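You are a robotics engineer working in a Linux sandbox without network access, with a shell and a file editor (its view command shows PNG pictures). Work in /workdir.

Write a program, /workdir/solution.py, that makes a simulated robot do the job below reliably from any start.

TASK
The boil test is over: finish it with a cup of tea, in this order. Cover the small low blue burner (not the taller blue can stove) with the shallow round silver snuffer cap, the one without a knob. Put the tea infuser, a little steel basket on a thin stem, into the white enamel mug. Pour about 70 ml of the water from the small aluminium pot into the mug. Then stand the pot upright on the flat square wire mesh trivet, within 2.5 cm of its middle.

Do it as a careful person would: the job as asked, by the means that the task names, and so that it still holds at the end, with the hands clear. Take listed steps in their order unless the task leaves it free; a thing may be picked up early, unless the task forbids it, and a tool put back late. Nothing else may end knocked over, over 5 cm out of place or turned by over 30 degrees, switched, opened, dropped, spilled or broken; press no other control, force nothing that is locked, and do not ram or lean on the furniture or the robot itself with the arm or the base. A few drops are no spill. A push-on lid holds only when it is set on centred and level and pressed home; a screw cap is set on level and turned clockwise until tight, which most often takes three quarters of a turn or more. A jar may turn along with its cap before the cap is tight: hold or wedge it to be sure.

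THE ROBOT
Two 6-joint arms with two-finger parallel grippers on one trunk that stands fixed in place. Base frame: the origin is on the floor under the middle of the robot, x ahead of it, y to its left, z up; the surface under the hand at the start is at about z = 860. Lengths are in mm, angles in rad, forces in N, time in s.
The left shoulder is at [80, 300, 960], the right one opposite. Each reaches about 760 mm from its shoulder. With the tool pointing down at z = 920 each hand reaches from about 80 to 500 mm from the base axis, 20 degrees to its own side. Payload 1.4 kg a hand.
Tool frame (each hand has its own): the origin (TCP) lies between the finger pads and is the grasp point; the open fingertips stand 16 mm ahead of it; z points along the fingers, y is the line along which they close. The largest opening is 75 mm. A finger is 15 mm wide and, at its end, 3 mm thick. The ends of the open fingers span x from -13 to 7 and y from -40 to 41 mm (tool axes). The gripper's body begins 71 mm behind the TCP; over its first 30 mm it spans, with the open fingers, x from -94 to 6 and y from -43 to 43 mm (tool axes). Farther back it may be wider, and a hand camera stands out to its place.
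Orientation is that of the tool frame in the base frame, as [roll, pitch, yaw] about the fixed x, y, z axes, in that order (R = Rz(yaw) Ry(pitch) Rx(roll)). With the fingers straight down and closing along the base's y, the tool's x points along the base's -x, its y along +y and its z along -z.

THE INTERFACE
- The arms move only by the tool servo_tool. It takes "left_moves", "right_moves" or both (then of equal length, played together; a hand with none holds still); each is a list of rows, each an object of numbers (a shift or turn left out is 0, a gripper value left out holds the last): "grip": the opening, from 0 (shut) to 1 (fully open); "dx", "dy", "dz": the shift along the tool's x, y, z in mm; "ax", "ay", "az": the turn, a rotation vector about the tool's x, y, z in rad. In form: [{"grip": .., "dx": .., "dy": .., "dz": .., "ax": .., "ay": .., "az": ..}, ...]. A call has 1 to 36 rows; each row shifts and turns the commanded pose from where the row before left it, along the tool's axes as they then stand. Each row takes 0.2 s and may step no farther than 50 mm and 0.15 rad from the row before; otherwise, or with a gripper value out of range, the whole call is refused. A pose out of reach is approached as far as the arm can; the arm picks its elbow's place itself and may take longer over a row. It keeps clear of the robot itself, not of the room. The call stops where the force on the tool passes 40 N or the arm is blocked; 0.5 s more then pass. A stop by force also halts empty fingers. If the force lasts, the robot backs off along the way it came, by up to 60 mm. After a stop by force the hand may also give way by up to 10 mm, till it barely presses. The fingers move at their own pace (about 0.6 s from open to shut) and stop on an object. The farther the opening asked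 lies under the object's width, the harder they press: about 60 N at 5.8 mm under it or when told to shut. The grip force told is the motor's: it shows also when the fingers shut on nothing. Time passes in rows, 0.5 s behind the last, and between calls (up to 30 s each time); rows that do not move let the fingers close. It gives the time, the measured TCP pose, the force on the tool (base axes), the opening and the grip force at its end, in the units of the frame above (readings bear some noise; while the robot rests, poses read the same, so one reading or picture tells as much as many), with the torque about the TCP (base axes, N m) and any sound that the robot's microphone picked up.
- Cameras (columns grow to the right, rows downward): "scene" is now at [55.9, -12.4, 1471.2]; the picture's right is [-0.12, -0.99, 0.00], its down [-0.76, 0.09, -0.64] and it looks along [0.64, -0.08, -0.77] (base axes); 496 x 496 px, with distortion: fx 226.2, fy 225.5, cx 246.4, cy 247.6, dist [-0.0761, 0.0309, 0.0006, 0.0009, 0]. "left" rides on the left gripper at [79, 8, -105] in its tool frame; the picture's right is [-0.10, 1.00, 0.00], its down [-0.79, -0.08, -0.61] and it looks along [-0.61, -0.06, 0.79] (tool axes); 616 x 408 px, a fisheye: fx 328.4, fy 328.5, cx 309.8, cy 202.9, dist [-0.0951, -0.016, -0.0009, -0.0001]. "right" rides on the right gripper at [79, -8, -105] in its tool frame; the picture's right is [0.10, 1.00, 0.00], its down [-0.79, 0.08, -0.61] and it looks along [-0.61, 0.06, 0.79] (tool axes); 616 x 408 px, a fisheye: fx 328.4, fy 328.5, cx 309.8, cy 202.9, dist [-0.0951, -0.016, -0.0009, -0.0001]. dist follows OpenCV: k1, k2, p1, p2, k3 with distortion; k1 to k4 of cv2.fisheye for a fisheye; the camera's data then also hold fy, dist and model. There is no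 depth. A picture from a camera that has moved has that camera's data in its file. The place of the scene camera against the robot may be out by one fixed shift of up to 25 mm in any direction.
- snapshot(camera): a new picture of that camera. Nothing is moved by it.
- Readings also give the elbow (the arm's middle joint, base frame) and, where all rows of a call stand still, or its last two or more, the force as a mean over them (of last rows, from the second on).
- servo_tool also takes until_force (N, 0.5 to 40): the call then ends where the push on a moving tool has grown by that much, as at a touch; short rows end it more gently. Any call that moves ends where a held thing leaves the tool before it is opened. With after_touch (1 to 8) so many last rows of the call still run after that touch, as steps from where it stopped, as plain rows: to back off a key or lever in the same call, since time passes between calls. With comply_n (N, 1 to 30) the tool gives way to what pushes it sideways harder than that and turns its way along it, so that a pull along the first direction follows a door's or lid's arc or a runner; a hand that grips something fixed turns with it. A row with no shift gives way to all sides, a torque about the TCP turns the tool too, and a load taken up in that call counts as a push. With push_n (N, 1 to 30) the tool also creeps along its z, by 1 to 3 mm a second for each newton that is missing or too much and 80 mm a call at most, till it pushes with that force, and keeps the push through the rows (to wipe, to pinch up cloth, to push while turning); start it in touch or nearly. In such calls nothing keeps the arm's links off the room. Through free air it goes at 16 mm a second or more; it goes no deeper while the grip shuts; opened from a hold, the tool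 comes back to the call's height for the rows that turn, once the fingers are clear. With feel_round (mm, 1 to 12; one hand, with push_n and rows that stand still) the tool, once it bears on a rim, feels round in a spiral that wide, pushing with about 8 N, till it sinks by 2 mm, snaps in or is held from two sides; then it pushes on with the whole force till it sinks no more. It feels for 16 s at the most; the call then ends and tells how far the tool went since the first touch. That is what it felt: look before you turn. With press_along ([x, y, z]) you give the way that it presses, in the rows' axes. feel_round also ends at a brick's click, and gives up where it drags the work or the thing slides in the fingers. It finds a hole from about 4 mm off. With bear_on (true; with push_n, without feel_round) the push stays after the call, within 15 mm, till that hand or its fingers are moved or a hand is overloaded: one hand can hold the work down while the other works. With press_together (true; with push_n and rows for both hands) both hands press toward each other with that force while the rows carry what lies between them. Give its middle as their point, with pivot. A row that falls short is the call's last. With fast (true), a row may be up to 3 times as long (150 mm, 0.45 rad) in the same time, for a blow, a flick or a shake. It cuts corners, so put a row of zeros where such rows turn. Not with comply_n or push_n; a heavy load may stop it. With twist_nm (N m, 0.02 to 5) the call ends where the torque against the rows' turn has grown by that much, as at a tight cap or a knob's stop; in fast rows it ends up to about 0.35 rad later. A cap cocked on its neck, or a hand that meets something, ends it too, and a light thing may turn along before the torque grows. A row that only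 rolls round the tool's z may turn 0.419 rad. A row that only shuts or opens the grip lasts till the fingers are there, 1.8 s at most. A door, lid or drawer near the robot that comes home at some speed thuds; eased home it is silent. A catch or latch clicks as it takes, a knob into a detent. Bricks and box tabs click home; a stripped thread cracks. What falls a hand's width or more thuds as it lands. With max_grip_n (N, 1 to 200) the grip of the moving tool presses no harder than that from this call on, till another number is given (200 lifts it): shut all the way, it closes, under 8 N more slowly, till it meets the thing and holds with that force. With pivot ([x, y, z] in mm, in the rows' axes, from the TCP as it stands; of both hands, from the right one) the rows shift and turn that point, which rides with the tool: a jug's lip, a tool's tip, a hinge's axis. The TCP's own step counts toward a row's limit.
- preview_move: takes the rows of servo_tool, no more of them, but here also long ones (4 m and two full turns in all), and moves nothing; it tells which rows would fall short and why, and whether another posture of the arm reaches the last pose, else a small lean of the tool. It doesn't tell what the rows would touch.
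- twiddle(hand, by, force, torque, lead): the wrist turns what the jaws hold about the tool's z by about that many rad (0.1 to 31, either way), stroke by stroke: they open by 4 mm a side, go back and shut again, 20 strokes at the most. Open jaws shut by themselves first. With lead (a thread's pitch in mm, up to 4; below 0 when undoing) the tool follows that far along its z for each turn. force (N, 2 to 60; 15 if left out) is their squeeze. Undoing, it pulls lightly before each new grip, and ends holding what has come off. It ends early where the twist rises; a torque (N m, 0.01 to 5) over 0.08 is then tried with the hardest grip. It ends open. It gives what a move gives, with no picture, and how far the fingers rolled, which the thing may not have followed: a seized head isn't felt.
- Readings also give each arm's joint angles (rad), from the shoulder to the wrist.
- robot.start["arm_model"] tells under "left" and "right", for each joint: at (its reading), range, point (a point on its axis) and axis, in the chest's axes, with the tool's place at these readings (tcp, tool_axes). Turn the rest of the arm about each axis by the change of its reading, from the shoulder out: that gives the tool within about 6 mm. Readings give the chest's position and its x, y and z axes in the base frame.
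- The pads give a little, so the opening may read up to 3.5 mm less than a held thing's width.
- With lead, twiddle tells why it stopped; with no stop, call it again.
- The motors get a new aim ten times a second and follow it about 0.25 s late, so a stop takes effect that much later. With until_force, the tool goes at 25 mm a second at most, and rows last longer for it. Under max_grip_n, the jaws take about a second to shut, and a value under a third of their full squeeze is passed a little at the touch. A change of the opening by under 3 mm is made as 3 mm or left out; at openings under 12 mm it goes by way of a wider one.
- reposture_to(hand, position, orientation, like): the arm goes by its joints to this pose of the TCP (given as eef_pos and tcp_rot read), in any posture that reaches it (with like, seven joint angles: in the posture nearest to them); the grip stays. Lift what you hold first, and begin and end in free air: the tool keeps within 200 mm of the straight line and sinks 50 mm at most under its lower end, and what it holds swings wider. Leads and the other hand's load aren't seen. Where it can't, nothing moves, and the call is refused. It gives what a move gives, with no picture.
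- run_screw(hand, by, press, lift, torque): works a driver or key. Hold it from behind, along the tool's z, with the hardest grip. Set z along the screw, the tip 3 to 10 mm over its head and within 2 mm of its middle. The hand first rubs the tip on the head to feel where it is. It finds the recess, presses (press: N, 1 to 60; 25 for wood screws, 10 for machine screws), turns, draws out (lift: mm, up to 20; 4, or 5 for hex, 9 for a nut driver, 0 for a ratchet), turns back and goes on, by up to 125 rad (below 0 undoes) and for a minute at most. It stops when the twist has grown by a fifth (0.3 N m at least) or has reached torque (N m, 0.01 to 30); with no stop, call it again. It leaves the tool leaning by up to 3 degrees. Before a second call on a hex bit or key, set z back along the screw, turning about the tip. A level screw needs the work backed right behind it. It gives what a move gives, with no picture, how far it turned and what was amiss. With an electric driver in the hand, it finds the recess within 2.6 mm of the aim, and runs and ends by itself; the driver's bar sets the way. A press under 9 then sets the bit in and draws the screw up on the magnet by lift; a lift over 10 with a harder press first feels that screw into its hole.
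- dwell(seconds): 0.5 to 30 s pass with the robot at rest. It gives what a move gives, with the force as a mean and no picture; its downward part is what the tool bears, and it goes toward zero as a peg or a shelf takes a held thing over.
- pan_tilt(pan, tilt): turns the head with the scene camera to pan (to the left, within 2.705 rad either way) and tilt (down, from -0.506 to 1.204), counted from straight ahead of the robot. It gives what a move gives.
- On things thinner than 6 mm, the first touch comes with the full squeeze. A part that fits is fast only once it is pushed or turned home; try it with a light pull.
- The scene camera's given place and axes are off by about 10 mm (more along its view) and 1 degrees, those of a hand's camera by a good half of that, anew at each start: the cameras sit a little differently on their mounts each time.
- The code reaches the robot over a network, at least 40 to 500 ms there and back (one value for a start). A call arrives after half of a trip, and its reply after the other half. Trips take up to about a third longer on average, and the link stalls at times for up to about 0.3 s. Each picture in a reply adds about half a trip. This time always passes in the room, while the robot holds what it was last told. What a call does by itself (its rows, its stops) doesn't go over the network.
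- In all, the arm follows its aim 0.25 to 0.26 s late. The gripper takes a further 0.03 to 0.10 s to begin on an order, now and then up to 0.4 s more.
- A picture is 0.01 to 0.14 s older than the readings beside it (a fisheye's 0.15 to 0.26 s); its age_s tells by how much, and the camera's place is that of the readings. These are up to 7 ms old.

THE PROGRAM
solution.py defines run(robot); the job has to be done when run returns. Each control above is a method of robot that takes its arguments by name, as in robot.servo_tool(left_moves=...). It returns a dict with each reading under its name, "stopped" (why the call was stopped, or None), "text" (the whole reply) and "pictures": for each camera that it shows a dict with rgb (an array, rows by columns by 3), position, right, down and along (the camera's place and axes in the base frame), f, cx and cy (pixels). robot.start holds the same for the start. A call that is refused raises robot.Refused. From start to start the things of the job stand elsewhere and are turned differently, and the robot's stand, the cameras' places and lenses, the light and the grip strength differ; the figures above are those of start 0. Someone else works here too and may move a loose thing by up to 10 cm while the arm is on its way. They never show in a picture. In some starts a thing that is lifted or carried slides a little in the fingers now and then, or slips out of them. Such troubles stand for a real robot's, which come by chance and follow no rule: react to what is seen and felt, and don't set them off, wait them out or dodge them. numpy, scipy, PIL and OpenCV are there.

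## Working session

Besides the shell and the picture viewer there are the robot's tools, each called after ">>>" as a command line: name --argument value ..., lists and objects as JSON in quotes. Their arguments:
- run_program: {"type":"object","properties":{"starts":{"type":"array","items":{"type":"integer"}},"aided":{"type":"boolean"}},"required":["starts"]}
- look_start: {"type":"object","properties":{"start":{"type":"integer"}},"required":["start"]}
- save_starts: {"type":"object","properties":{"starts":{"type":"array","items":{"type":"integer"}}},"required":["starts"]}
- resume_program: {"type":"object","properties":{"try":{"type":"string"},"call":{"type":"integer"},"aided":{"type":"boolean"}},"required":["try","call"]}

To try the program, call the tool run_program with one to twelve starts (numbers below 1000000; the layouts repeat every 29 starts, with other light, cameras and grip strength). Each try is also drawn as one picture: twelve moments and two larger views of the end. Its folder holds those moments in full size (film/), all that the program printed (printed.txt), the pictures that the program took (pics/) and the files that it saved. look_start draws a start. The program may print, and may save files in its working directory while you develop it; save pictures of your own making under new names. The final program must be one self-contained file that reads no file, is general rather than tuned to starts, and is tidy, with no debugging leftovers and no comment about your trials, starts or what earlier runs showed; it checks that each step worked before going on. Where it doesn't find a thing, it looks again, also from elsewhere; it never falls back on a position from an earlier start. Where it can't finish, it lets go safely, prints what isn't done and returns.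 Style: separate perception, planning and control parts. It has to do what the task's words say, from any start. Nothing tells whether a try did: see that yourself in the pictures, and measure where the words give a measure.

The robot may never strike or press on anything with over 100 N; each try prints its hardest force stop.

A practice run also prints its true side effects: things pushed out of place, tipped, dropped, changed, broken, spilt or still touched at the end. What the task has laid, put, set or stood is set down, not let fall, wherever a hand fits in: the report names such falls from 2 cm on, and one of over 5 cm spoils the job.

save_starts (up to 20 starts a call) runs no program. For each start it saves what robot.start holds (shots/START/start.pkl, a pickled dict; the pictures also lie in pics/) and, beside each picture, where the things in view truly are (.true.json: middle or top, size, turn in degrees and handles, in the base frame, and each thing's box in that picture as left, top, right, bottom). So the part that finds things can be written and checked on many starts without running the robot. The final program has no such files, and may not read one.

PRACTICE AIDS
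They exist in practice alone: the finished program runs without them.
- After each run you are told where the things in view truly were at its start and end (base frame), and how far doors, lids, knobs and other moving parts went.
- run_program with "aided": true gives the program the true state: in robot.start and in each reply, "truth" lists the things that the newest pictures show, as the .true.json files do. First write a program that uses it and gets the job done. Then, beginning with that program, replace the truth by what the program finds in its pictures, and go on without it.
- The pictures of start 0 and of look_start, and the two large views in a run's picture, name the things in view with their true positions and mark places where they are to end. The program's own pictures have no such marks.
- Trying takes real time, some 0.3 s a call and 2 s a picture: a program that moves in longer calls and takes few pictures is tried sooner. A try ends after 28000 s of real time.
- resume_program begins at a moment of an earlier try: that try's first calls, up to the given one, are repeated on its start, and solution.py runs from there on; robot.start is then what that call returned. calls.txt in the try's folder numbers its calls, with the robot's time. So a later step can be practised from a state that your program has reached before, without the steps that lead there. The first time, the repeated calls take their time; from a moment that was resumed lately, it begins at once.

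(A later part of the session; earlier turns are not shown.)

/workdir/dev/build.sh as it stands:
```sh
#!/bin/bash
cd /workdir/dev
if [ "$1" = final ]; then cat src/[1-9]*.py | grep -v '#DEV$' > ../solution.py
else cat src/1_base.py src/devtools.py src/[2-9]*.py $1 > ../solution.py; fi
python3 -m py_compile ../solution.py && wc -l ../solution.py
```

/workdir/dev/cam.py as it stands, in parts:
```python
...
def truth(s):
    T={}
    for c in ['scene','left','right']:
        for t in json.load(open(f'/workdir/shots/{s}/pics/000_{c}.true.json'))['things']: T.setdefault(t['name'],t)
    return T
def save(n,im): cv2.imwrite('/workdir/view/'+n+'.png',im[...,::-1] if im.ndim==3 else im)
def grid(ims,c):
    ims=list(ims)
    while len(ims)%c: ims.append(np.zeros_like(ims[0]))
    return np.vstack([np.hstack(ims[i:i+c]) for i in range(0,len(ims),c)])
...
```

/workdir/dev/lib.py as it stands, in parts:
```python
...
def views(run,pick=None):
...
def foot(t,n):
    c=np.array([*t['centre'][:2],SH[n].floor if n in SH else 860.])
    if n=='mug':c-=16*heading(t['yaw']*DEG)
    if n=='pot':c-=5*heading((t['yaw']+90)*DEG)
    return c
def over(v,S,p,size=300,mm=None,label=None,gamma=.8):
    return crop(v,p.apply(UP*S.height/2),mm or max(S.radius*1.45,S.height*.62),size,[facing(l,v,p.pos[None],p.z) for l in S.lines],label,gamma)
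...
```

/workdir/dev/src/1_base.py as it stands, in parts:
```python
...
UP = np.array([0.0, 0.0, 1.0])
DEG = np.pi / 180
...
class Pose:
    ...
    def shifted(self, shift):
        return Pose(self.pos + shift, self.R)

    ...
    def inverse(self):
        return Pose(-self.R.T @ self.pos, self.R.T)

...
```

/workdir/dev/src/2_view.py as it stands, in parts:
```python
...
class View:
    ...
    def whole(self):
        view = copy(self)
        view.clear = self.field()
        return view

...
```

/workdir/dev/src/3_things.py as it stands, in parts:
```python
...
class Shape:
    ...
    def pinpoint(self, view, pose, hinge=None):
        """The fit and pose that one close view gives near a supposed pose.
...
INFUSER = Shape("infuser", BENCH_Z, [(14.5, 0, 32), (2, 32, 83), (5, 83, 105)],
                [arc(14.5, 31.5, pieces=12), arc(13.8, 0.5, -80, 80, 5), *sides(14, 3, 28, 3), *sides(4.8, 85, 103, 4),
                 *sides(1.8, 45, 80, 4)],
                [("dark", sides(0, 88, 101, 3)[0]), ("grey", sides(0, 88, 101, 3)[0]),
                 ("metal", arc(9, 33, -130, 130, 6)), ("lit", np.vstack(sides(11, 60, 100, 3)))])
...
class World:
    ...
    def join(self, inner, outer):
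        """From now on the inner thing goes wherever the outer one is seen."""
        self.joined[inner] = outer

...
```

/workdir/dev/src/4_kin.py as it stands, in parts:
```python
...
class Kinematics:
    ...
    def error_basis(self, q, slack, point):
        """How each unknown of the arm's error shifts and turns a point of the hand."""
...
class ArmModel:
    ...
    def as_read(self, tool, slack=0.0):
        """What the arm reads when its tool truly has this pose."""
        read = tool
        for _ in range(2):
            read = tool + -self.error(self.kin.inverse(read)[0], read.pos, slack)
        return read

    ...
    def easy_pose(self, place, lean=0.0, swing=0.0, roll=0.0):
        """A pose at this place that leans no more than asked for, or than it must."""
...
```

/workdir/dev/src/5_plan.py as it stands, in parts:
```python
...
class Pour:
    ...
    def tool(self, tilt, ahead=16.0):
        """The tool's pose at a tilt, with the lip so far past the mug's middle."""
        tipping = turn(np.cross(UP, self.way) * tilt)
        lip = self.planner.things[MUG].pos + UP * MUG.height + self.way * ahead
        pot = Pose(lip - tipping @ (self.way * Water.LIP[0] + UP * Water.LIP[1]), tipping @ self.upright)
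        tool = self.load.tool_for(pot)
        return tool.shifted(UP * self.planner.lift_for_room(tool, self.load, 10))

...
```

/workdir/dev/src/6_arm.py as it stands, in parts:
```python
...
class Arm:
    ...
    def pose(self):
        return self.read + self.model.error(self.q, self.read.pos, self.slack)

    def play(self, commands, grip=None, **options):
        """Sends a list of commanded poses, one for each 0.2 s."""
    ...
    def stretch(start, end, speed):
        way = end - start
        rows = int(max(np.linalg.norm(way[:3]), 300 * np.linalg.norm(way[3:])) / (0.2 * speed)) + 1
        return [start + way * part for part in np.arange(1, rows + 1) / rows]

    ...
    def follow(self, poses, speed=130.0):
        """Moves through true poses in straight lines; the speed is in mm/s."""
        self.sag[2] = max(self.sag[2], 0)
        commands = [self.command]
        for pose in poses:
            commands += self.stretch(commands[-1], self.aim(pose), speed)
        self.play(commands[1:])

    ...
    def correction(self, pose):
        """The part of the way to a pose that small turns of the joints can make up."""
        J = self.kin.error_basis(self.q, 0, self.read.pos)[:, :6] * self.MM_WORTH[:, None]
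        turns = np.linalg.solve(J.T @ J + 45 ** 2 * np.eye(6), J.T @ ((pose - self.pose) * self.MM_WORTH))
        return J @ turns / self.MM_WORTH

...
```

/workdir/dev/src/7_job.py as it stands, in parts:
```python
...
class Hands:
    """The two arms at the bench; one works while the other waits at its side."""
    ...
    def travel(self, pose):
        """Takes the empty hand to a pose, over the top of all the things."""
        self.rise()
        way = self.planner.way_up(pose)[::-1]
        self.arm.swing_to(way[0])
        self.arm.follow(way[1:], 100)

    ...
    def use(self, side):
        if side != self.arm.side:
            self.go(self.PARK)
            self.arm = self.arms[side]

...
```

View /workdir/view/a.png

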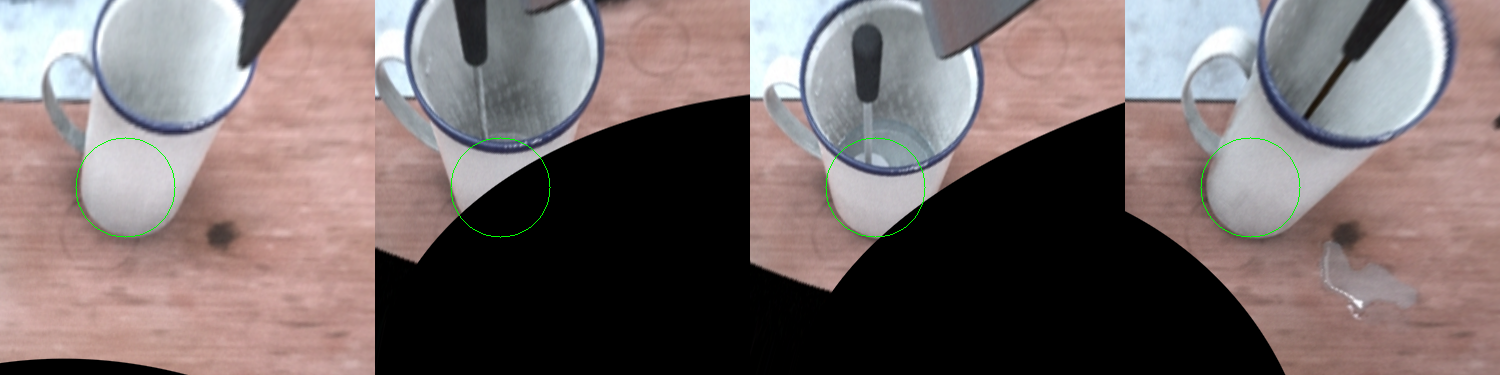

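```bash
cd /workdir/dev && for s in 1 11; do sed -n '/== cover/,/== pour/p' ../runs/019_start$s/log.txt | grep -v '^ v[0-9]* .* True' | grep -v '^  v[0-9]* \(mug\|pot\|bur\|snu\)' | sed 's/  */ /g;s/\[ /[/g;s/ \]/]/g' | cut -c1-150 | head -52; echo; done
```

```text
== cover the burner 44 75.1
pick snuffer cap c49 left lean 46 swing -60 (13, 23)
 settle 6.5 3.1 -2.4 [0.6 -0.2 1.1] 0.2 sag 7.2
 v12 ready 0.78 [-0.74 -2.35 -2.06] vs truth [-4.7 14.6 -2.1] tilt 0.0/0
 settle -1.3 -0.7 [1.3 0.4 1.] 0.4 sag 5.3
 settle -15.5 4.4 3.5 [1.2 -0.4 1.2] 0.7 sag -2.3
 shut 64.4 [-0.68 -0.49 0.07] lag [-1.34 -2.6 -2.12] vs truth [-3.7 15.6 -2.1] tilt 0.0/0
 settle [1.5 2.1 -1.2] 0.4 sag -2.3
 v13 load 0.69 gap 64.4 [-0.8 0.1 0.3 -0. 0.4] vs truth [-3.3 12.9 -0.8] tilt 0.3/0
SETBACK 69 there is no clear way for the snuffer cap
 settle 0.1 -1.4 [1.7 2.4 0.1] 0.6 sag -3.5
pick snuffer cap c87 left lean 42 swing -55 (5, 18)
 settle 8.6 [0.4 -0.9 -0.3] 0.1 sag 8.6
 v16 ready 0.73 [-1.97 -4.87 -1.01] vs truth [-6.5 13.4 -1.] tilt 0.0/0
 settle -5.3 -1.8 -6.3 [-0.2 0.6 -1.] 0.1 sag -4.8
 settle -1.3 3.5 [-1.3 -0.3 -0.9] 0.3 sag -2.5
 shut 64.0 [2.1 0.05 2.37] lag [-2.07 -3.37 -5.01] vs truth [-7.5 12.4 -1.] tilt 0.0/0
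 settle [-0.8 0.5 -2.7] 0.5 sag -2.5
 v17 load 0.64 gap 64.0 [0.7 0.1 -0.5 -0. 0.4] vs truth [-5. 14.2 -0.8] tilt 0.3/0
 settle 8.1 [-1. 1.5 1.2] 0.4 sag 8.1
 v18 load 0.78 gap 64.0 [0.2 0.2 -0.3 0. -0.4] vs truth [-2.4 13.3 2.6] tilt 0.2/0
 settle -5.1 -7.2 9.4 -11.4 16.4 -14.1 [2.3 -1.6 10.2] 1.9 sag -3.6
 v19 load 0.69 gap 64.0 [0.3 0. -0.2 0. 0.] vs truth [-1.1 11.7 1.9] tilt 1.4/1
 v20 load 0.65 gap 64.0 [0.1 0. 0. 0. 0.4] vs truth [-0.9 11.6 2.2] tilt 1.7/1
 confirm 0.56 [4.04 -2.19 1.87] vs truth [0.5 10.3 1.4] tilt 0.0/0
 settle 5.2 3.7 5.5 -3.8 -9.4 6.3 [-1. 0.7 -1.8] 0.2 sag 4.1
 settle 4.9 -0.9 -1.1 [1.2 0.9 -1.3] 0.2 sag 7.1
 settle -10.8 [-3.7 0.5 -9.4] 1.3 sag -3.7
 down [3.74 -0.45 7.36] lag [-5.47 3.96 -13.33]
 v21 load 0.59 gap 64.0 [0.7 -0.3 -0.8 0. 4.5] vs truth [-3.3 12.3 1.] tilt 3.0/3
 END [-2.2 3.04 8.] bur 0.00 sight 0.0 wide 0.16 [-14 -14] cap [631.0, 7.0, 879.0] yaw -70.0 tilt 0 z [870.0, 889.0] burner [628.0, 11.0, 873.0] yaw -
== put the infuser into the mug 146 266.7
pick infuser c157 right lean 54 swing 0 (24, 26)
 settle -2.7 3.6 [-0.7 -0.1 -2.2] 0.2 sag 0.9
 v26 ready 0.73 [0.06 0.07 4.27] vs truth [-3.4 12.1 4.8] tilt 0.0/0
 settle -7.2 -2.2 [0.3 0.1 1.6] 0.0 sag -8.5
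 settle [-0.6 -0.1 0.] 0.1 sag -8.5
 shut 10.1 [-0.16 -0.66 -6.03] lag [-0.29 1.23 -1.9] vs truth [-2.4 13.1 1.8] tilt 0.0/1
 settle 5.0 9.3 -5.4 8.8 [0.5 0.7 0.1] 0.1 sag 9.2
 v27 load 0.52 gap 10.1 [-1.1 0.2 -1.3 0. -0.4] vs truth [-2.6 11.9 3.5] tilt 1.4/1
 settle -6.5 [0.2 -0.5 -2.5] 0.6 sag 3.0
 v28 load 0.31 gap 10.1 [1. -0.4 -7. 0. -0.8] vs truth [0.2 6.6 5.8] tilt 0.5/1
 settle -4.7 [0.3 0. -1.7] 0.2 sag -1.6
 v29 load 0.25 gap 10.1 [0. -0. -0. -0. -0.4] vs truth [-0.5 8.8 5.9] tilt 1.0/1
 settle [0.6 1.1 -0.] 0.4 sag -1.6
 settle -2.4 [-0.2 0.4 0.5] 0.5 sag -3.9
 settle -8.1 [-6.5 -0.5 -7.9] 2.2 sag -11.9
 down [6.52 0.46 5.87] lag [-9.45 -0.23 -19.74]
 v30 load 0.03 gap 10.1 [-14.3 -0.7 -15.8 0. -10.1] vs truth [-11.4 8.1 24.5] tilt 12.4/2
 END inf 0.27 sight 1.0 wide 0.27 [-5 0] infuser [551.0, -257.0, 916.0] yaw -174.0 tilt 0 z [864.0, 969.0] mug [556.0, -243.0, 900.0] yaw 116.0 tilt 0
SETBACK 201 the infuser isn't in the mug
 search infuser 0.20 [562.5 -250.5 860.]

== cover the burner 44 66.6
pick snuffer cap c49 left lean 48 swing -30 (24, 18)
 settle 9.0 [-1.7 0. 0.2] 0.2 sag 9.0
 v12 ready 0.67 [-3.19 0.59 1.09] vs truth [1.3 -6.9 1.1] tilt 0.0/0
 settle -12.2 -3.2 2.3 [-0.6 0.3 -0.7] 0.2 sag -4.1
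 settle -1.6 4.3 3.8 3.5 3.1 [0.3 0.2 1.8] 0.2 sag 9.0
 shut 64.0 [-0.36 -0.07 -1.7] lag [1.48 1.99 10.45] vs truth [1.3 -6.9 1.1] tilt 0.0/0
 settle [0.4 -1.8 2.5] 0.6 sag 9.0
 v13 load 0.65 gap 64.0 [0.7 -0.1 -0.4 0. 0.] vs truth [1.5 -6.7 1.] tilt 0.3/0
SETBACK 70 the snuffer cap can't be set down there as it is held
 settle -7.7 -0.7 [-0.1 -1.3 -1.] 0.2 sag 0.6
pick snuffer cap c88 left lean 48 swing -30 (24, 18)
 settle 1.9 [-0.2 0. 1.8] 0.6 sag 1.9
 v16 ready 0.64 [-2.5 -0.03 0.16] vs truth [1.4 -8.1 0.2] tilt 0.0/0
 settle -8.2 [-0.9 0.2 0.2] 0.3 sag -6.2
 settle -0.0 3.4 3.1 [0.4 0.4 1.3] 0.3 sag 0.1
 shut 63.8 [-0.17 -0.01 -1.25] lag [-0.09 2.02 1.37] vs truth [1.4 -7.1 -0.8] tilt 0.0/0
 settle 7.9 [-0.7 -1.4 1.8] 0.4 sag 8.0
 v17 load 0.73 gap 63.8 [-2.3 -2. 1.7 0. -0.4] vs truth [3.2 -10. 0.4] tilt 0.5/0
 settle -3.9 [0. -1. -2.5] 0.2 sag 4.1
 v18 load 0.72 gap 63.8 [1.3 1.5 -1.9 0. 0.4] vs truth [0.8 -7.5 0.7] tilt 0.2/0
 settle -8.3 [-0.6 -0.5 -2.1] 0.3 sag -4.1
 v19 load 0.66 gap 63.8 [0.5 0.3 -0.5 0. 0.] vs truth [0.1 -7.5 0.4] tilt 0.2/0
 v20 load 0.67 gap 63.8 [0. 0. 0. 0. 0.] vs truth [0. -7.7 0.3] tilt 0.2/0
 confirm 0.85 [-2.34 0.5 1.12] vs truth [0.2 -8. 0.6] tilt 0.0/0
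 settle [-0.8 -0.8 -0.9] 0.2 sag -4.1
 settle 4.3 5.0 2.0 [0.1 1. 1.] 0.3 sag 7.0
 settle -2.1 [1.3 0.5 -2.2] 0.2 sag 4.9
 down [-1.26 -0.51 0.15] lag [1.03 0.29 2.51]
 v21 load 0.64 gap 63.8 [0.2 0.1 -0.3 0. 0.] vs truth [-0.3 -7.3 0.6] tilt 0.2/0
 END [-2.31 -1.35 8.] bur 0.00 sight 0.0 wide 0.14 [-14 -14] cap [698.0, 144.0, 879.0] yaw 15.0 tilt 0 z [870.0, 889.0] burner [700.0, 145.0, 873.0] y
== put the infuser into the mug 136 217.1
pick infuser c146 right lean 40 swing 0 (24, 12)
 settle 4.5 [-1.1 -1. -2.2] 0.2 sag 4.5
 v25 ready 0.63 [0.72 3.83 5.61] vs truth [2.7 -0.2 6.1] tilt 0.0/0
 settle -10.2 [0.9 -0.3 -0.1] 0.3 sag -5.6
 settle [1.5 0.1 -0.1] 0.3 sag -5.6
 shut 10.0 [-1.95 -0.54 -6.93] lag [-0.15 1.77 1.41] vs truth [4.7 0.8 4.1] tilt 0.0/1
 settle 6.0 4.8 [0.7 -1.1 3.1] 0.3 sag 5.1
 v26 load 0.53 gap 9.8 [2.1 0.1 -2. 0. 0.] vs truth [2. -1. 6.2] tilt 0.4/1
 settle [-0.4 -0.3 1.8] 0.3 sag 5.1
 v27 load 0.49 gap 9.8 [1. 0.1 1.8 -0. 0.8] vs truth [0.2 -3.7 0.2] tilt 1.1/0
 settle 3.3 [-0.4 0.3 1.8] 0.3 sag 8.5
 v28 load 0.61 gap 9.8 [-0.3 -0.1 -0.6 -0. -3.8] vs truth [-2.4 -5.9 0.2] tilt 2.9/0
 settle -4.3 -4.4 7.0 -4.9 5.9 -9.0 [0. 0.2 2.8] 0.3 sag -1.1
 settle 8.4 2.4 -2.1 [0.7 -0.7 1.5] 0.5 sag 7.7
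 settle -3.5 [-0.7 -1.5 -3.2] 0.6 sag 4.3
 down [0.71 1.48 1.22] lag [-2.9 -0.27 1.02]
 v29 load 0.20 gap 9.8 [-14.7 -0.2 -1.9 -0. -10.5] vs truth [-1.4 -4.3 9.7] tilt 11.1/3
 END inf 0.32 sight 1.0 wide 0.32 [0 0] infuser [540.0, -27.0, 916.0] yaw -112.0 tilt 0 z [864.0, 969.0] mug [560.0, -24.0, 900.0] yaw 75.0 tilt 0 z [
== pour the water and stand the pot on the trivet 194 314.1
```

```bash
cd /workdir/dev && ls *.py && cat > t1.py <<'E'
from lib import *
L=pickle.load(open('/workdir/runs/019_start1/lag.pkl','rb'))
prev=None
for side,C,q,t,load,call,lag,pos in L:
    if 108<=call<=137 or 163<=call<=170:
        print(call,side[0],f'{t:.0f}',len(C),'dc',((C[-1]-prev[0])/DEG)[:4].round(2),'dq',((q-prev[1])/DEG)[:4].round(2),'lag',((C[-1]-q)/DEG)[:4].round(2),lag[2].round(1))
    prev=C[-1],q
E
python3 t1.py | sed 's/  */ /g'
```

```text
cam.py
ed.py
exp_base.py
exp_setup.py
flag.py
kin.py
lib.py
list.py
sm.py
t1.py
t2.py
t3.py
t4.py
t5.py
t6.py
tplan.py
view.py
x1.py
x2.py
108 l 208 6 dc [-0.14 -0.69 -0.12 0. ] dq [-0.03 -0.32 -0.5 0.14] lag [ 0.12 -0.92 0.04 -0.25] 10.1
109 l 209 1 dc [0. 0. 0. 0.] dq [ 0. -0. 0.03 -0.03] lag [ 0.12 -0.92 0.01 -0.22] 10.2
111 l 211 3 dc [ -0.07 8.79 -11.95 3.28] dq [-0.16 6.82 -9.05 2.51] lag [ 0.21 1.06 -2.9 0.55] 7.1
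112 l 213 6 dc [-0.2 0.06 -0.08 0.14] dq [ 0. 0.19 -0.77 -0.4 ] lag [ 0.01 0.92 -2.21 1.08] 2.5
113 l 215 6 dc [-0.17 0.45 0.12 -0.25] dq [-0.09 0.57 -1.3 0.38] lag [-0.07 0.8 -0.79 0.45] -4.4
114 l 217 6 dc [-0.13 0.35 0.39 0.25] dq [-0.11 1.11 0.56 0.4 ] lag [-0.09 0.05 -0.95 0.31] 5.2
115 l 219 6 dc [-0.03 -0.53 -0.47 -0.14] dq [-0.07 -0.95 -1.74 0.46] lag [-0.05 0.47 0.32 -0.29] -6.5
116 l 221 7 dc [0.03 0.74 0.39 0.23] dq [-0.01 1.28 2.39 -0.98] lag [-0.01 -0.08 -1.68 0.92] 10.0
117 l 223 7 dc [ 0.05 -0.8 -1.14 0.08] dq [ 0.08 -0.86 -3.82 1.92] lag [-0.04 -0.02 0.99 -0.92] -4.2
118 l 225 7 dc [0.07 0.94 0.46 0.24] dq [-0.09 1.06 2.09 -0.57] lag [ 0.11 -0.14 -0.64 -0.11] 6.1
119 l 226 1 dc [0. 0. 0. 0.] dq [ 0.01 -0.17 0.35 -0.29] lag [ 0.11 0.03 -0.98 0.18] 5.9
121 l 228 1 dc [0. 0. 0. 0.] dq [ 0. 0.02 -0.08 0.06] lag [ 0.11 0.01 -0.9 0.12] 5.7
123 l 231 6 dc [ 0.19 0.25 0.85 -1.28] dq [ 0.16 0.32 -0.01 -0.83] lag [ 0.13 -0.06 -0.04 -0.33] 1.8
124 l 233 6 dc [ 0.31 -0.35 -0.12 -0.24] dq [ 0.11 -0.18 0.16 -0.38] lag [ 0.33 -0.23 -0.32 -0.19] 5.2
125 l 235 6 dc [ 0.28 -0.33 -0.01 -0.04] dq [ 0.29 0.09 0.2 -0.23] lag [ 0.32 -0.65 -0.54 0. ] 10.8
126 l 236 6 dc [ 0.01 -0.47 -0.09 0.11] dq [-0.02 -0.84 -0.05 -0.03] lag [ 0.35 -0.29 -0.57 0.14] 6.8
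127 l 238 6 dc [ 0.01 0.11 0.38 -0.01] dq [ 0.04 -0.05 -0.97 0.9 ] lag [ 0.31 -0.14 0.78 -0.77] -1.9
128 l 241 7 dc [-0.02 0.6 0.41 -0.02] dq [-0. 0.63 1.57 -0.88] lag [ 0.29 -0.17 -0.38 0.09] 4.2
129 l 243 6 dc [-0.02 -0.41 -0.2 -0.18] dq [-0.01 -0.29 -0.73 0.1 ] lag [ 0.29 -0.29 0.14 -0.2 ] 2.7
130 l 245 7 dc [ 0.28 -0.79 3.85 -2.99] dq [ 0.29 -0.69 4.71 -3.38] lag [ 0.28 -0.39 -0.71 0.19] 8.7
131 l 247 6 dc [-0.26 -0.35 -0.12 -0.11] dq [-0.1 -0.55 0.04 -0.12] lag [ 0.12 -0.2 -0.87 0.2 ] 7.7
132 l 249 6 dc [-0.28 0.02 0.14 -0.15] dq [-0.1 0.14 -0.13 -0.24] lag [-0.06 -0.31 -0.59 0.29] 6.8
133 l 250 6 dc [-0.29 -0.1 0.27 0.1 ] dq [-0.23 -0.62 1.03 -0.29] lag [-0.12 0.21 -1.35 0.68] 5.3
134 l 253 8 dc [-0.28 -0.42 3.49 -3.19] dq [-0.19 -0.51 2.47 -3.74] lag [-0.21 0.3 -0.33 1.23] -4.1
135 l 255 8 dc [0.04 0.39 0.7 0.7 ] dq [-0.04 -0.31 0.79 -0.18] lag [-0.12 1. -0.41 2.11] -13.3
136 l 256 1 dc [0. 0. 0. 0.] dq [ 0.01 0.15 -0.29 0.25] lag [-0.14 0.84 -0.12 1.86] -13.0
163 r 301 1 dc [0. 0. 0. 0.] dq [0. 0. 0. 0.] lag [ 0.17 -0.22 0.74 -0.66] -1.2
165 r 304 7 dc [-0. 5.45 -8.02 2.56] dq [ 0.06 4.77 -7.47 2.07] lag [ 0.1 0.45 0.19 -0.17] -5.8
166 r 306 6 dc [-0.05 0.6 0.1 -0.01] dq [ 0.01 0.7 -0.56 0.49] lag [ 0.05 0.36 0.85 -0.67] -8.1
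167 r 308 6 dc [-0.06 0.13 0.12 -0.03] dq [-0.07 -0.28 1.24 -0.96] lag [ 0.06 0.77 -0.26 0.26] -7.1
168 r 310 8 dc [ -0.01 7.22 -10.57 3.27] dq [ -0.05 7.79 -11.88 4.2 ] lag [ 0.1 0.2 1.04 -0.68] -7.8
169 r 314 2 dc [0. 0. 0. 0.] dq [ 0.01 0.83 -0.86 1.01] lag [ 0.09 -0.63 1.9 -1.68] -1.9
170 r 316 7 dc [-0. 1.7 -6.62 5. ] dq [-0.02 1.62 -6.72 4.92] lag [ 0.11 -0.56 2. -1.61] -3.5
```

```bash
cd /workdir/dev && cat x1.py | head -40; cat x2.py | head -40; cat flag.py | head -30
```

```text
def _run(robot):
    H=Hands(robot)
    J=dict(none=[0],nine=[5,-4.5,4,-3.5,3,-2.5,2,-1,0],small=[2,-2,1.5,-1,0],long=[(8-k/2)*(-1)**k for k in range(17)])
    for side in('left','right'):
        H.use(side);a=H.arm;a.model.mount=Pose(np.array([79.,-8,-105]),np.eye(3))
        for P,lean in (([670,130*a.sign,970],50),):
            p=a.model.easy_pose(np.array(P,float),lean*DEG)
            for name,j in J.items():
                Arm.JIGGLE=np.outer(j,UP);print(side,name)
                H.travel(p.shifted(-42*p.z))
                for q in(p.shifted(-42*p.z),p.shifted(-22*p.z),p,p.shifted(15*UP)): a.settle(q,1.5,8)

def tool(self, tilt):
    tipping = turn(np.cross(UP, self.way) * tilt)
    lip = self.planner.things[MUG].pos + UP * MUG.height + self.way * np.interp(tilt / DEG, [30, 65], [10, 20])
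    pot = Pose(lip - tipping @ (self.way * Water.LIP[0] + UP * Water.LIP[1]), tipping @ self.upright)
    tool = self.load.tool_for(pot)
    return tool.shifted(UP * self.planner.lift_for_room(tool, self.load, 18)+Pour.off)
Pour.tool=tool;Pour.off=np.zeros(3)
def _run(robot):
    watch=abs(robot.start['pictures']['scene']['f']-256.9)<1e-6
    J=Job(robot);H=J.hands;H.prepare();at=J.at
    print("== cover")
    seat=lambda: at[TRIVET].pos+UP*2
    vol=J.measure_pot()
    last=Water.tilt_keeping(vol-70)+8*DEG
    H.inspect(MUG)
    H.take(POT,lambda pl,load,room: pl.setting(load,seat(),room) and next(pl.pours(load,last),None))
    pour=lambda: next(p for p in H.planner.pours(H.arm.load,last) if 5<bearing(p.way)/DEG<70)
    H.bring_to(MUG,lambda: pour().tool(0))
    plan,arm=pour(),H.arm
    other=H.arms['left' if arm.side=='right' else 'right']
    first=Water.tilt_keeping(vol)-4*DEG
    if watch:
        tgt=at[MUG].pos+UP*100
        yaw=other.model.outward(tgt)-10*DEG;ax=tool_axes(yaw,54*DEG);cam=tgt-heading(yaw)*370+UP*25
        H.arm=other;H.travel(Pose(cam-ax@other.model.mount.pos,ax));H.arm=arm
    else: Pour.off=np.array([0,150,-40.]);arm.follow([plan.tool(0).shifted(40*UP)],60)
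    print('way',bearing(plan.way)/DEG,'first',first/DEG,last/DEG)
    arm.follow([plan.tool(t) for t in np.linspace(0,first,5)],60);arm.settle(plan.tool(first))
    DEV.tag='watch';print('resume at',DEV.calls)
    def snap():
        v=View(other.side,robot.snapshot(camera=other.side)['pictures'][other.side]);v.pose=v.read=other.pose@other.model.mount;DEV.view(v,other)
    T=np.linspace(first,last,19)[1:]
    if watch:
        snap()
        for seg in(T[:8],T[8:13],T[13:]):
            arm.play([arm.aim(plan.tool(x)) for x in seg]);snap();snap()
            print(len(DEV.views)-1,DEV.t,seg[-1]/DEG,np.arccos((arm.pose@arm.load.pose).z[2])/DEG,(arm.pose-plan.tool(seg[-1]))[:3],DEV.say('pot'))
        arm.play([arm.aim(plan.tool(last-k*8*DEG)) for k in(1,2,3)]);snap()
    else: arm.play([arm.aim(plan.tool(x)) for x in [*T,last,last,last,*(last-k*8*DEG for k in(1,2,3))]])
import pickle,glob,sys,numpy as np
np.set_printoptions(precision=2,suppress=True,linewidth=200)
L=pickle.load(open(glob.glob(f'/workdir/runs/{sys.argv[1]}*')[0]+'/lag.pkl','rb'))
prev={}
for side,cmds,q,t,load,call,lag,pos in L:
    if side in prev and int(sys.argv[2])<call<int(sys.argv[3]):
        pq,pc=prev[side]
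        print(call,side[0],len(cmds),int(load),'elb',np.degrees(q[2]).round(),'dc',np.degrees(cmds[-1]-pc)[1:4],'dq',np.degrees(q-pq)[1:4],'lag',np.degrees(cmds[-1]-q)[1:4],lag)
    prev[side]=(q,cmds[-1])
```

```bash
cd /workdir/dev && cat > x3.py <<'E'
def _run(robot):
    H=Hands(robot)
    for side in('left',):
        H.use(side);a=H.arm;a.model.mount=Pose(np.array([79.,-8,-105]),np.eye(3))
        a.follow([a.model.easy_pose(a.pose.pos + UP * rise) for rise in range(20, 130, 20)], 80)
        for P,lean in (([650,60*a.sign,990],46),([520,100*a.sign,990],30)):
            p=a.model.easy_pose(np.array(P,float),lean*DEG);print('pose',P,a.kin.inverse(p)[1])
            for name,j in dict(zero=[0]*5,jig2=[2,-2,1.5,-1,0],jig5=[5,-5,4,-3,2,-1,0]).items():
                H.travel(p.shifted(-42*p.z));print(name)
                for q in(p.shifted(-22*p.z),p,p.shifted(-10*UP),p.shifted(-2*UP)):
                    a.play(a.stretch(a.command,q,50));o=[(a.command-a.read)[2]]
                    for k in range(7):
                        a.play([q.shifted(UP*x) for x in j]);o.append((a.command-a.read)[2])
                    print('  ',np.round(o,1),((a.kin.inverse(q)[0]-a.q)/DEG)[1:4].round(1))
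E
./build.sh x3.py
```

```text
1813 ../solution.py
```

>>> run_program --starts '[1]' --aided true

```text
start 1: the program ran to its end; ended at 361 s after 205 calls; force stops 0; side effects: none; picture: runs/020_start1/film.png
truly, at the start (base frame, mm): silver snuffer cap middle [622.0, 147.0, 871.0], turned -111.0 degrees; small blue burner middle [626.0, 8.0, 873.0], turned -140.0 degrees; steel tea infuser middle [540.0, 152.0, 912.0], turned -136.0 degrees; enamel mug middle [556.0, -243.0, 900.0], turned 116.0 degrees; aluminium pot middle [757.0, -48.0, 891.0], turned 93.0 degrees; mesh trivet top top [495.0, 30.0, 862.0], turned -90.0 degrees; square mesh trivet middle [495.0, 30.0, 861.0], turned -90.0 degrees; lighter trigger middle [617.0, 490.0, 881.0], slid to -0.0 (shut 0.0, open 3.0); scale power button middle [669.0, -182.0, 876.0], slid to -0.0 (shut 0.0, open 2.0); scale tare button middle [693.0, -265.0, 876.0], slid to -0.0 (shut 0.0, open 2.0); green long lighter middle [619.0, 463.0, 870.0], turned -86.0 degrees; teaspoon middle [605.0, -500.0, 867.0], turned -87.0 degrees; white bottle cap middle [740.0, -345.0, 867.0], turned -90.0 degrees; black digital scale middle [736.0, -207.0, 869.0], turned -74.0 degrees; aluminium pot lid middle [745.0, 405.0, 870.0], turned -90.0 degrees; stopwatch start button middle [717.0, 492.0, 878.0], slid to -0.0 (shut 0.0, open 2.0)
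truly, at the end (base frame, mm): silver snuffer cap middle [622.0, 147.0, 871.0], turned -111.0 degrees; small blue burner middle [675.0, 42.0, 873.0], turned -147.0 degrees; steel tea infuser middle [540.0, 152.0, 912.0], turned -136.0 degrees; enamel mug middle [556.0, -243.0, 900.0], turned 116.0 degrees; aluminium pot middle [757.0, -48.0, 891.0], turned 93.0 degrees; mesh trivet top top [495.0, 30.0, 862.0], turned -90.0 degrees; square mesh trivet middle [495.0, 30.0, 861.0], turned -90.0 degrees; aluminium heat sheet middle [694.0, 30.0, 861.0], turned -90.0 degrees; small mesh pot stand middle [739.0, 68.0, 880.0], turned -62.0 degrees; scale power button middle [669.0, -182.0, 876.0], slid to -0.0 (shut 0.0, open 2.0); scale tare button middle [693.0, -265.0, 876.0], slid to -0.0 (shut 0.0, open 2.0); teaspoon middle [605.0, -500.0, 867.0], turned -87.0 degrees; flat brown burner middle [815.0, 135.0, 867.0], turned -30.0 degrees; white bottle cap middle [740.0, -345.0, 867.0], turned -90.0 degrees; small measuring cup middle [795.0, 305.0, 880.0], turned -70.0 degrees; black digital scale middle [736.0, -207.0, 869.0], turned -74.0 degrees
truly, parts that move: lighter trigger slides from 0 (shut) to 3 (open) mm: -0 at the start, -0 to -0 on the way, -0 at the end; scale power button slides from 0 (shut) to 2 (open) mm: -0 at the start, -0 to -0 on the way, -0 at the end; scale tare button slides from 0 (shut) to 2 (open) mm: -0 at the start, -0 to -0 on the way, -0 at the end; stopwatch start button slides from 0 (shut) to 2 (open) mm: -0 at the start, -0 to -0 on the way, -0 at the end
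```

```bash
cd /workdir && cat runs/020*/log.txt | sed 's/  */ /g'
```

```text
pose [650, 60, 990] 6.180680610524291
zero
 [-5.4 -5.5 -5.5 -5.6 -5.6 -5.7 -5.7 -5.8] [0.4 0.1 0.4]
 [-0.9 4.8 4.6 4.5 4.4 4.3 4.4 4.3] [-0. -0.6 0. ]
 [13.3 13.8 13.8 13.7 13.7 13.6 13.5 13.4] [-1.6 0.8 -0.7]
 [-0.6 -0.8 -0.9 -1. -1.1 -1.2 -1.3 -1.4] [ 0.4 -0.7 0.7]
jig2
 [-7. -5.7 -4.4 -3.6 -3.4 -1.4 -3.2 -2.9] [-0. 0.6 -0.4]
 [-0.8 1.6 3.5 7.8 1.9 0.9 -2.1 4.6] [-0.1 -0.6 0.3]
 [ 9.8 7.8 3.1 13.2 8.5 4.8 2.8 3.4] [-0.7 0.7 -0.3]
 [-4.3 -0.9 6.2 2.1 5.2 8.6 7.8 2.1] [-1. 1.4 -0.5]
jig5
 [-2. 2.5 4.5 2.1 2.2 2. 4.7 1.6] [-0.4 0.4 -0.1]
 [ 0.1 10.4 4.4 9.4 -2.1 6.2 6.6 2.3] [ 0.1 -0.7 0.4]
 [13.7 13.1 6.8 7.7 2.8 10.6 7.8 12.8] [-0.4 -1.6 1. ]
 [-5.7 1.5 8.2 7.7 5.5 6.8 5.3 6.5] [ 0. -1.4 1.1]
pose [520, 100, 990] 39.555884857915714
zero
 [-5.6 -5.5 -5.3 -5.1 -5. -4.8 -4.7 -4.5] [ 0.9 -0.7 0.6]
 [-3.5 -3.5 -3.4 -3.3 -3.2 -3.1 -3. -2.8] [ 0.6 -0.5 0.4]
 [2.1 2.2 2.3 2.3 2.4 2.5 2.5 2.6] [ 0. -0.5 0.3]
 [4.3 4.2 4.1 4. 3.9 3.8 3.8 3.9] [ 0.5 -1.7 1.2]
jig2
 [-4.9 -0.1 3.7 1.7 1.4 1.9 1.8 0.5] [ 0.3 -0.8 1. ]
 [-2.8 -2.3 -1.7 -0.8 0.4 0.6 0.6 0.8] [ 0.1 -0.6 0.9]
 [4.5 4.4 4.2 3.9 3.5 4.8 4.7 2.9] [-0.4 -0. 0.7]
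 [3.3 0.7 0. 1.6 0.3 2.8 2.6 1.7] [-0.4 0.1 0.6]
jig5
 [-3. 1.5 4. 4.2 3.8 3.9 4.6 3.6] [-0.6 0.1 0.7]
 [-2.5 0.7 2.3 2.5 1.9 3. 5.2 3.8] [-0.6 -0.1 0.9]
 [ 4.2 9.2 11.2 10.3 8.4 6.2 7.7 9.3] [-1.2 -0.2 1.1]
 [6.2 4.4 4.6 4.9 6.6 5.8 3.7 7.6] [-1. -0.1 1. ]
```

```bash
cd /workdir/dev && cat > x3.py <<'E'
def settle(a,pose,gain,jig,speed):
    un=a.model.as_read(pose,a.slack);o=[]
    for k in range(7):
        if k: a.sag=a.sag+gain*a.correction(pose)
        goal=un+a.sag
        J=[]
        if jig=='z': J=[goal.shifted(UP*x) for x in(2,-2,1.5,-1,0)]
        if jig=='s':
            b=a.kin.error_basis(a.q,0,a.read.pos)[:,1];J=[goal+b/b[2]*x for x in(2,-2,1.5,-1,0)]
        if jig=='0': J=[goal]
        a.play(a.stretch(a.command,goal,speed if k else max(speed,25))+J)
        e=np.linalg.norm(a.correction(pose)*a.MM_WORTH);o.append(round((pose-a.pose)[2]))
        if e<2:break
    return ' '.join(map(str,o))+('' if e<2 else '!')
def _run(robot):
    H=Hands(robot)
    a=H.arm;a.model.mount=Pose(np.array([79.,-8,-105]),np.eye(3))
    a.follow([a.model.easy_pose(a.pose.pos + UP * rise) for rise in range(20, 130, 20)], 80)
    for P,lean in (([650,60,1010],46),([650,60,1010],60)):
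        p=a.model.easy_pose(np.array(P,float),lean*DEG);print('pose',P,a.kin.inverse(p)[1])
        for st in ((.5,'z',50),(.6,'s',50),(.7,'0',8),(.7,'0',50),(.7,'0',3)):
            H.travel(p.shifted(-42*p.z))
            print(st,' | '.join(settle(a,q,*st) for q in(p.shifted(-22*p.z),p,p.shifted(-10*UP),p.shifted(-20*UP),p.shifted(-5*UP),p.shifted(-20*p.z),p)))
E
./build.sh x3.py
```

```text
1822 ../solution.py
```

>>> run_program --starts '[1]' --aided true

```text
start 1: the program ran to its end; ended at 412 s after 226 calls; force stops 0; side effects: none; picture: runs/021_start1/film.png
truly, at the start (base frame, mm): silver snuffer cap middle [622.0, 147.0, 871.0], turned -111.0 degrees; small blue burner middle [626.0, 8.0, 873.0], turned -140.0 degrees; steel tea infuser middle [540.0, 152.0, 912.0], turned -136.0 degrees; enamel mug middle [556.0, -243.0, 900.0], turned 116.0 degrees; aluminium pot middle [757.0, -48.0, 891.0], turned 93.0 degrees; mesh trivet top top [495.0, 30.0, 862.0], turned -90.0 degrees; square mesh trivet middle [495.0, 30.0, 861.0], turned -90.0 degrees; lighter trigger middle [617.0, 490.0, 881.0], slid to -0.0 (shut 0.0, open 3.0); scale power button middle [669.0, -182.0, 876.0], slid to -0.0 (shut 0.0, open 2.0); scale tare button middle [693.0, -265.0, 876.0], slid to -0.0 (shut 0.0, open 2.0); green long lighter middle [619.0, 463.0, 870.0], turned -86.0 degrees; teaspoon middle [605.0, -500.0, 867.0], turned -87.0 degrees; white bottle cap middle [740.0, -345.0, 867.0], turned -90.0 degrees; black digital scale middle [736.0, -207.0, 869.0], turned -74.0 degrees; aluminium pot lid middle [745.0, 405.0, 870.0], turned -90.0 degrees; stopwatch start button middle [717.0, 492.0, 878.0], slid to -0.0 (shut 0.0,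 open 2.0)
truly, at the end (base frame, mm): silver snuffer cap middle [622.0, 147.0, 871.0], turned -111.0 degrees; small blue burner middle [626.0, 8.0, 873.0], turned -140.0 degrees; steel tea infuser middle [540.0, 152.0, 912.0], turned -136.0 degrees; enamel mug middle [556.0, -243.0, 900.0], turned 116.0 degrees; aluminium pot middle [757.0, -48.0, 891.0], turned 93.0 degrees; mesh trivet top top [495.0, 30.0, 862.0], turned -90.0 degrees; aluminium heat sheet middle [694.0, 30.0, 861.0], turned -90.0 degrees; small mesh pot stand middle [739.0, 68.0, 880.0], turned -62.0 degrees; square mesh trivet middle [495.0, 30.0, 861.0], turned -90.0 degrees; flat brown burner middle [815.0, 135.0, 867.0], turned -30.0 degrees; clear water bottle middle [852.0, -71.0, 958.0], turned -90.0 degrees; thermometer probe middle [856.0, -78.0, 981.0], turned -90.0 degrees; braided probe lead middle [863.0, -88.0, 937.0]; tall blue can stove middle [882.0, 166.0, 885.0], turned -78.0 degrees; scale power button middle [669.0, -182.0, 876.0], slid to -0.0 (shut 0.0, open 2.0); small measuring cup middle [795.0, 305.0, 880.0], turned -70.0 degrees
truly, parts that move: lighter trigger slides from 0 (shut) to 3 (open) mm: -0 at the start, -0 to -0 on the way, -0 at the end; scale power button slides from 0 (shut) to 2 (open) mm: -0 at the start, -0 to -0 on the way, -0 at the end; scale tare button slides from 0 (shut) to 2 (open) mm: -0 at the start, -0 to -0 on the way, -0 at the end; stopwatch start button slides from 0 (shut) to 2 (open) mm: -0 at the start, -0 to -0 on the way, -0 at the end
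```

```bash
cd /workdir && cat runs/021*/log.txt | sed 's/  */ /g'
```

```text
pose [650, 60, 1010] 5.6091299772594425
(0.5, 'z', 50) -4 4 -1 | -1 | 11 3 1 | 5 1 | -9 2 -7 -5 -7 -2 | 15 9 0 | -6 -8 -1
(0.6, 's', 50) -2 | -7 13 8 -10 -10 -4 4! | 15 5 6 0 | -1 | -6 -5 4 3 -5 -2 -6! | 8 -3 3 -3 3 -5 2 | -11 11 7 -2 -13 -2
(0.7, '0', 8) -8 -1 | -3 8 5 -6 3 -4 4! | 12 4 2 -5 2 2 -10! | 2 -1 | -16 -1 | 11 3 2 | -13 0
(0.7, '0', 50) -4 -5 -1 | 8 -4 -2 7 -8 -2 | 10 9 5 1 | 0 | -19 -7 0 | 13 12 5 -6 -2 | -8 -12 2 0
(0.7, '0', 3) -1 -6 0 | 0 | 15 0 | 4 0 -3 -3 -4 -7 -2! | -3 -1 | 15 0 | -8 -11 9 9 6 -13 -6!
pose [650, 60, 1010] 37.806318789062345
(0.5, 'z', 50) -6 -3 -1 | -3 1 | -2 -1 | 1 | 2 1 | 13 9 4 2 | -14 -8 -2
(0.6, 's', 50) -4 -2 0 | -2 | -2 | -2 | -1 | 12 5 5 2 | -14 -7 -2
(0.7, '0', 8) -4 -2 -1 | -1 | 0 | 0 | 3 2 2 | 8 8 1 | -17 -8 -1
(0.7, '0', 50) -6 0 -2 1 | -1 | -3 -1 | 2 | 1 | 13 8 6 1 | -16 -5 -3 -3 1
(0.7, '0', 3) -4 -2 0 | -1 | -3 1 | -2 -2 | 4 0 | 13 9 2 | -15 -4 -3 -1
```

```bash
cd /workdir/dev && cat > t1.py <<'E'
from lib import *
ims=[]
for run,I in(('019_start11',(25,26,27)),('019_start1',(26,27,28))):
  for v in views(run,lambda i,d:i in I):
    if v.held: sup=v.tool@v.held;f,p=INFUSER.pinpoint(v.whole(),sup,hinge=v.tool.R[:,1])
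    else:
        sup=Pose(foot(v.truth['infuser'],'infuser')+([2,-4,0] if '11' in run else [-3,12,0]),np.eye(3));f,p=INFUSER.pinpoint(v,sup)
    print(v.i,f,p.pos-sup.pos,v.truth['infuser']['foot_top_z'],p.pos[2],v.pose.pos[2])
    ims.append(over(v,INFUSER,p,620,66)[:,185:435])
save('a',grid(ims,6))
E
python3 t1.py
```

```text
25 0.6314679891690347 [0.72 3.83 5.61] [860.0, 965.0] 865.6104156796988 1023.992938933896
26 0.5313075598927484 [-1.89 -2.21  0.14] [878.0, 983.0] 884.6551076549304 1008.1102450838184
27 0.4911584980496308 [ 0.25  0.23 -2.  ] [947.0, 1053.0] 947.7296495575923 1074.853354044779
26 0.7356548104437008 [-0.48  0.04  4.29] [860.0, 965.0] 864.2939104707219 979.5754797761347
27 0.5207785994127764 [-0.44 -0.14  1.62] [883.0, 989.0] 886.9743909381939 972.1662021284742
28 0.3060209712422589 [-6.06 -1.1   3.44] [951.0, 1057.0] 957.2605037302268 1043.204145621791
```

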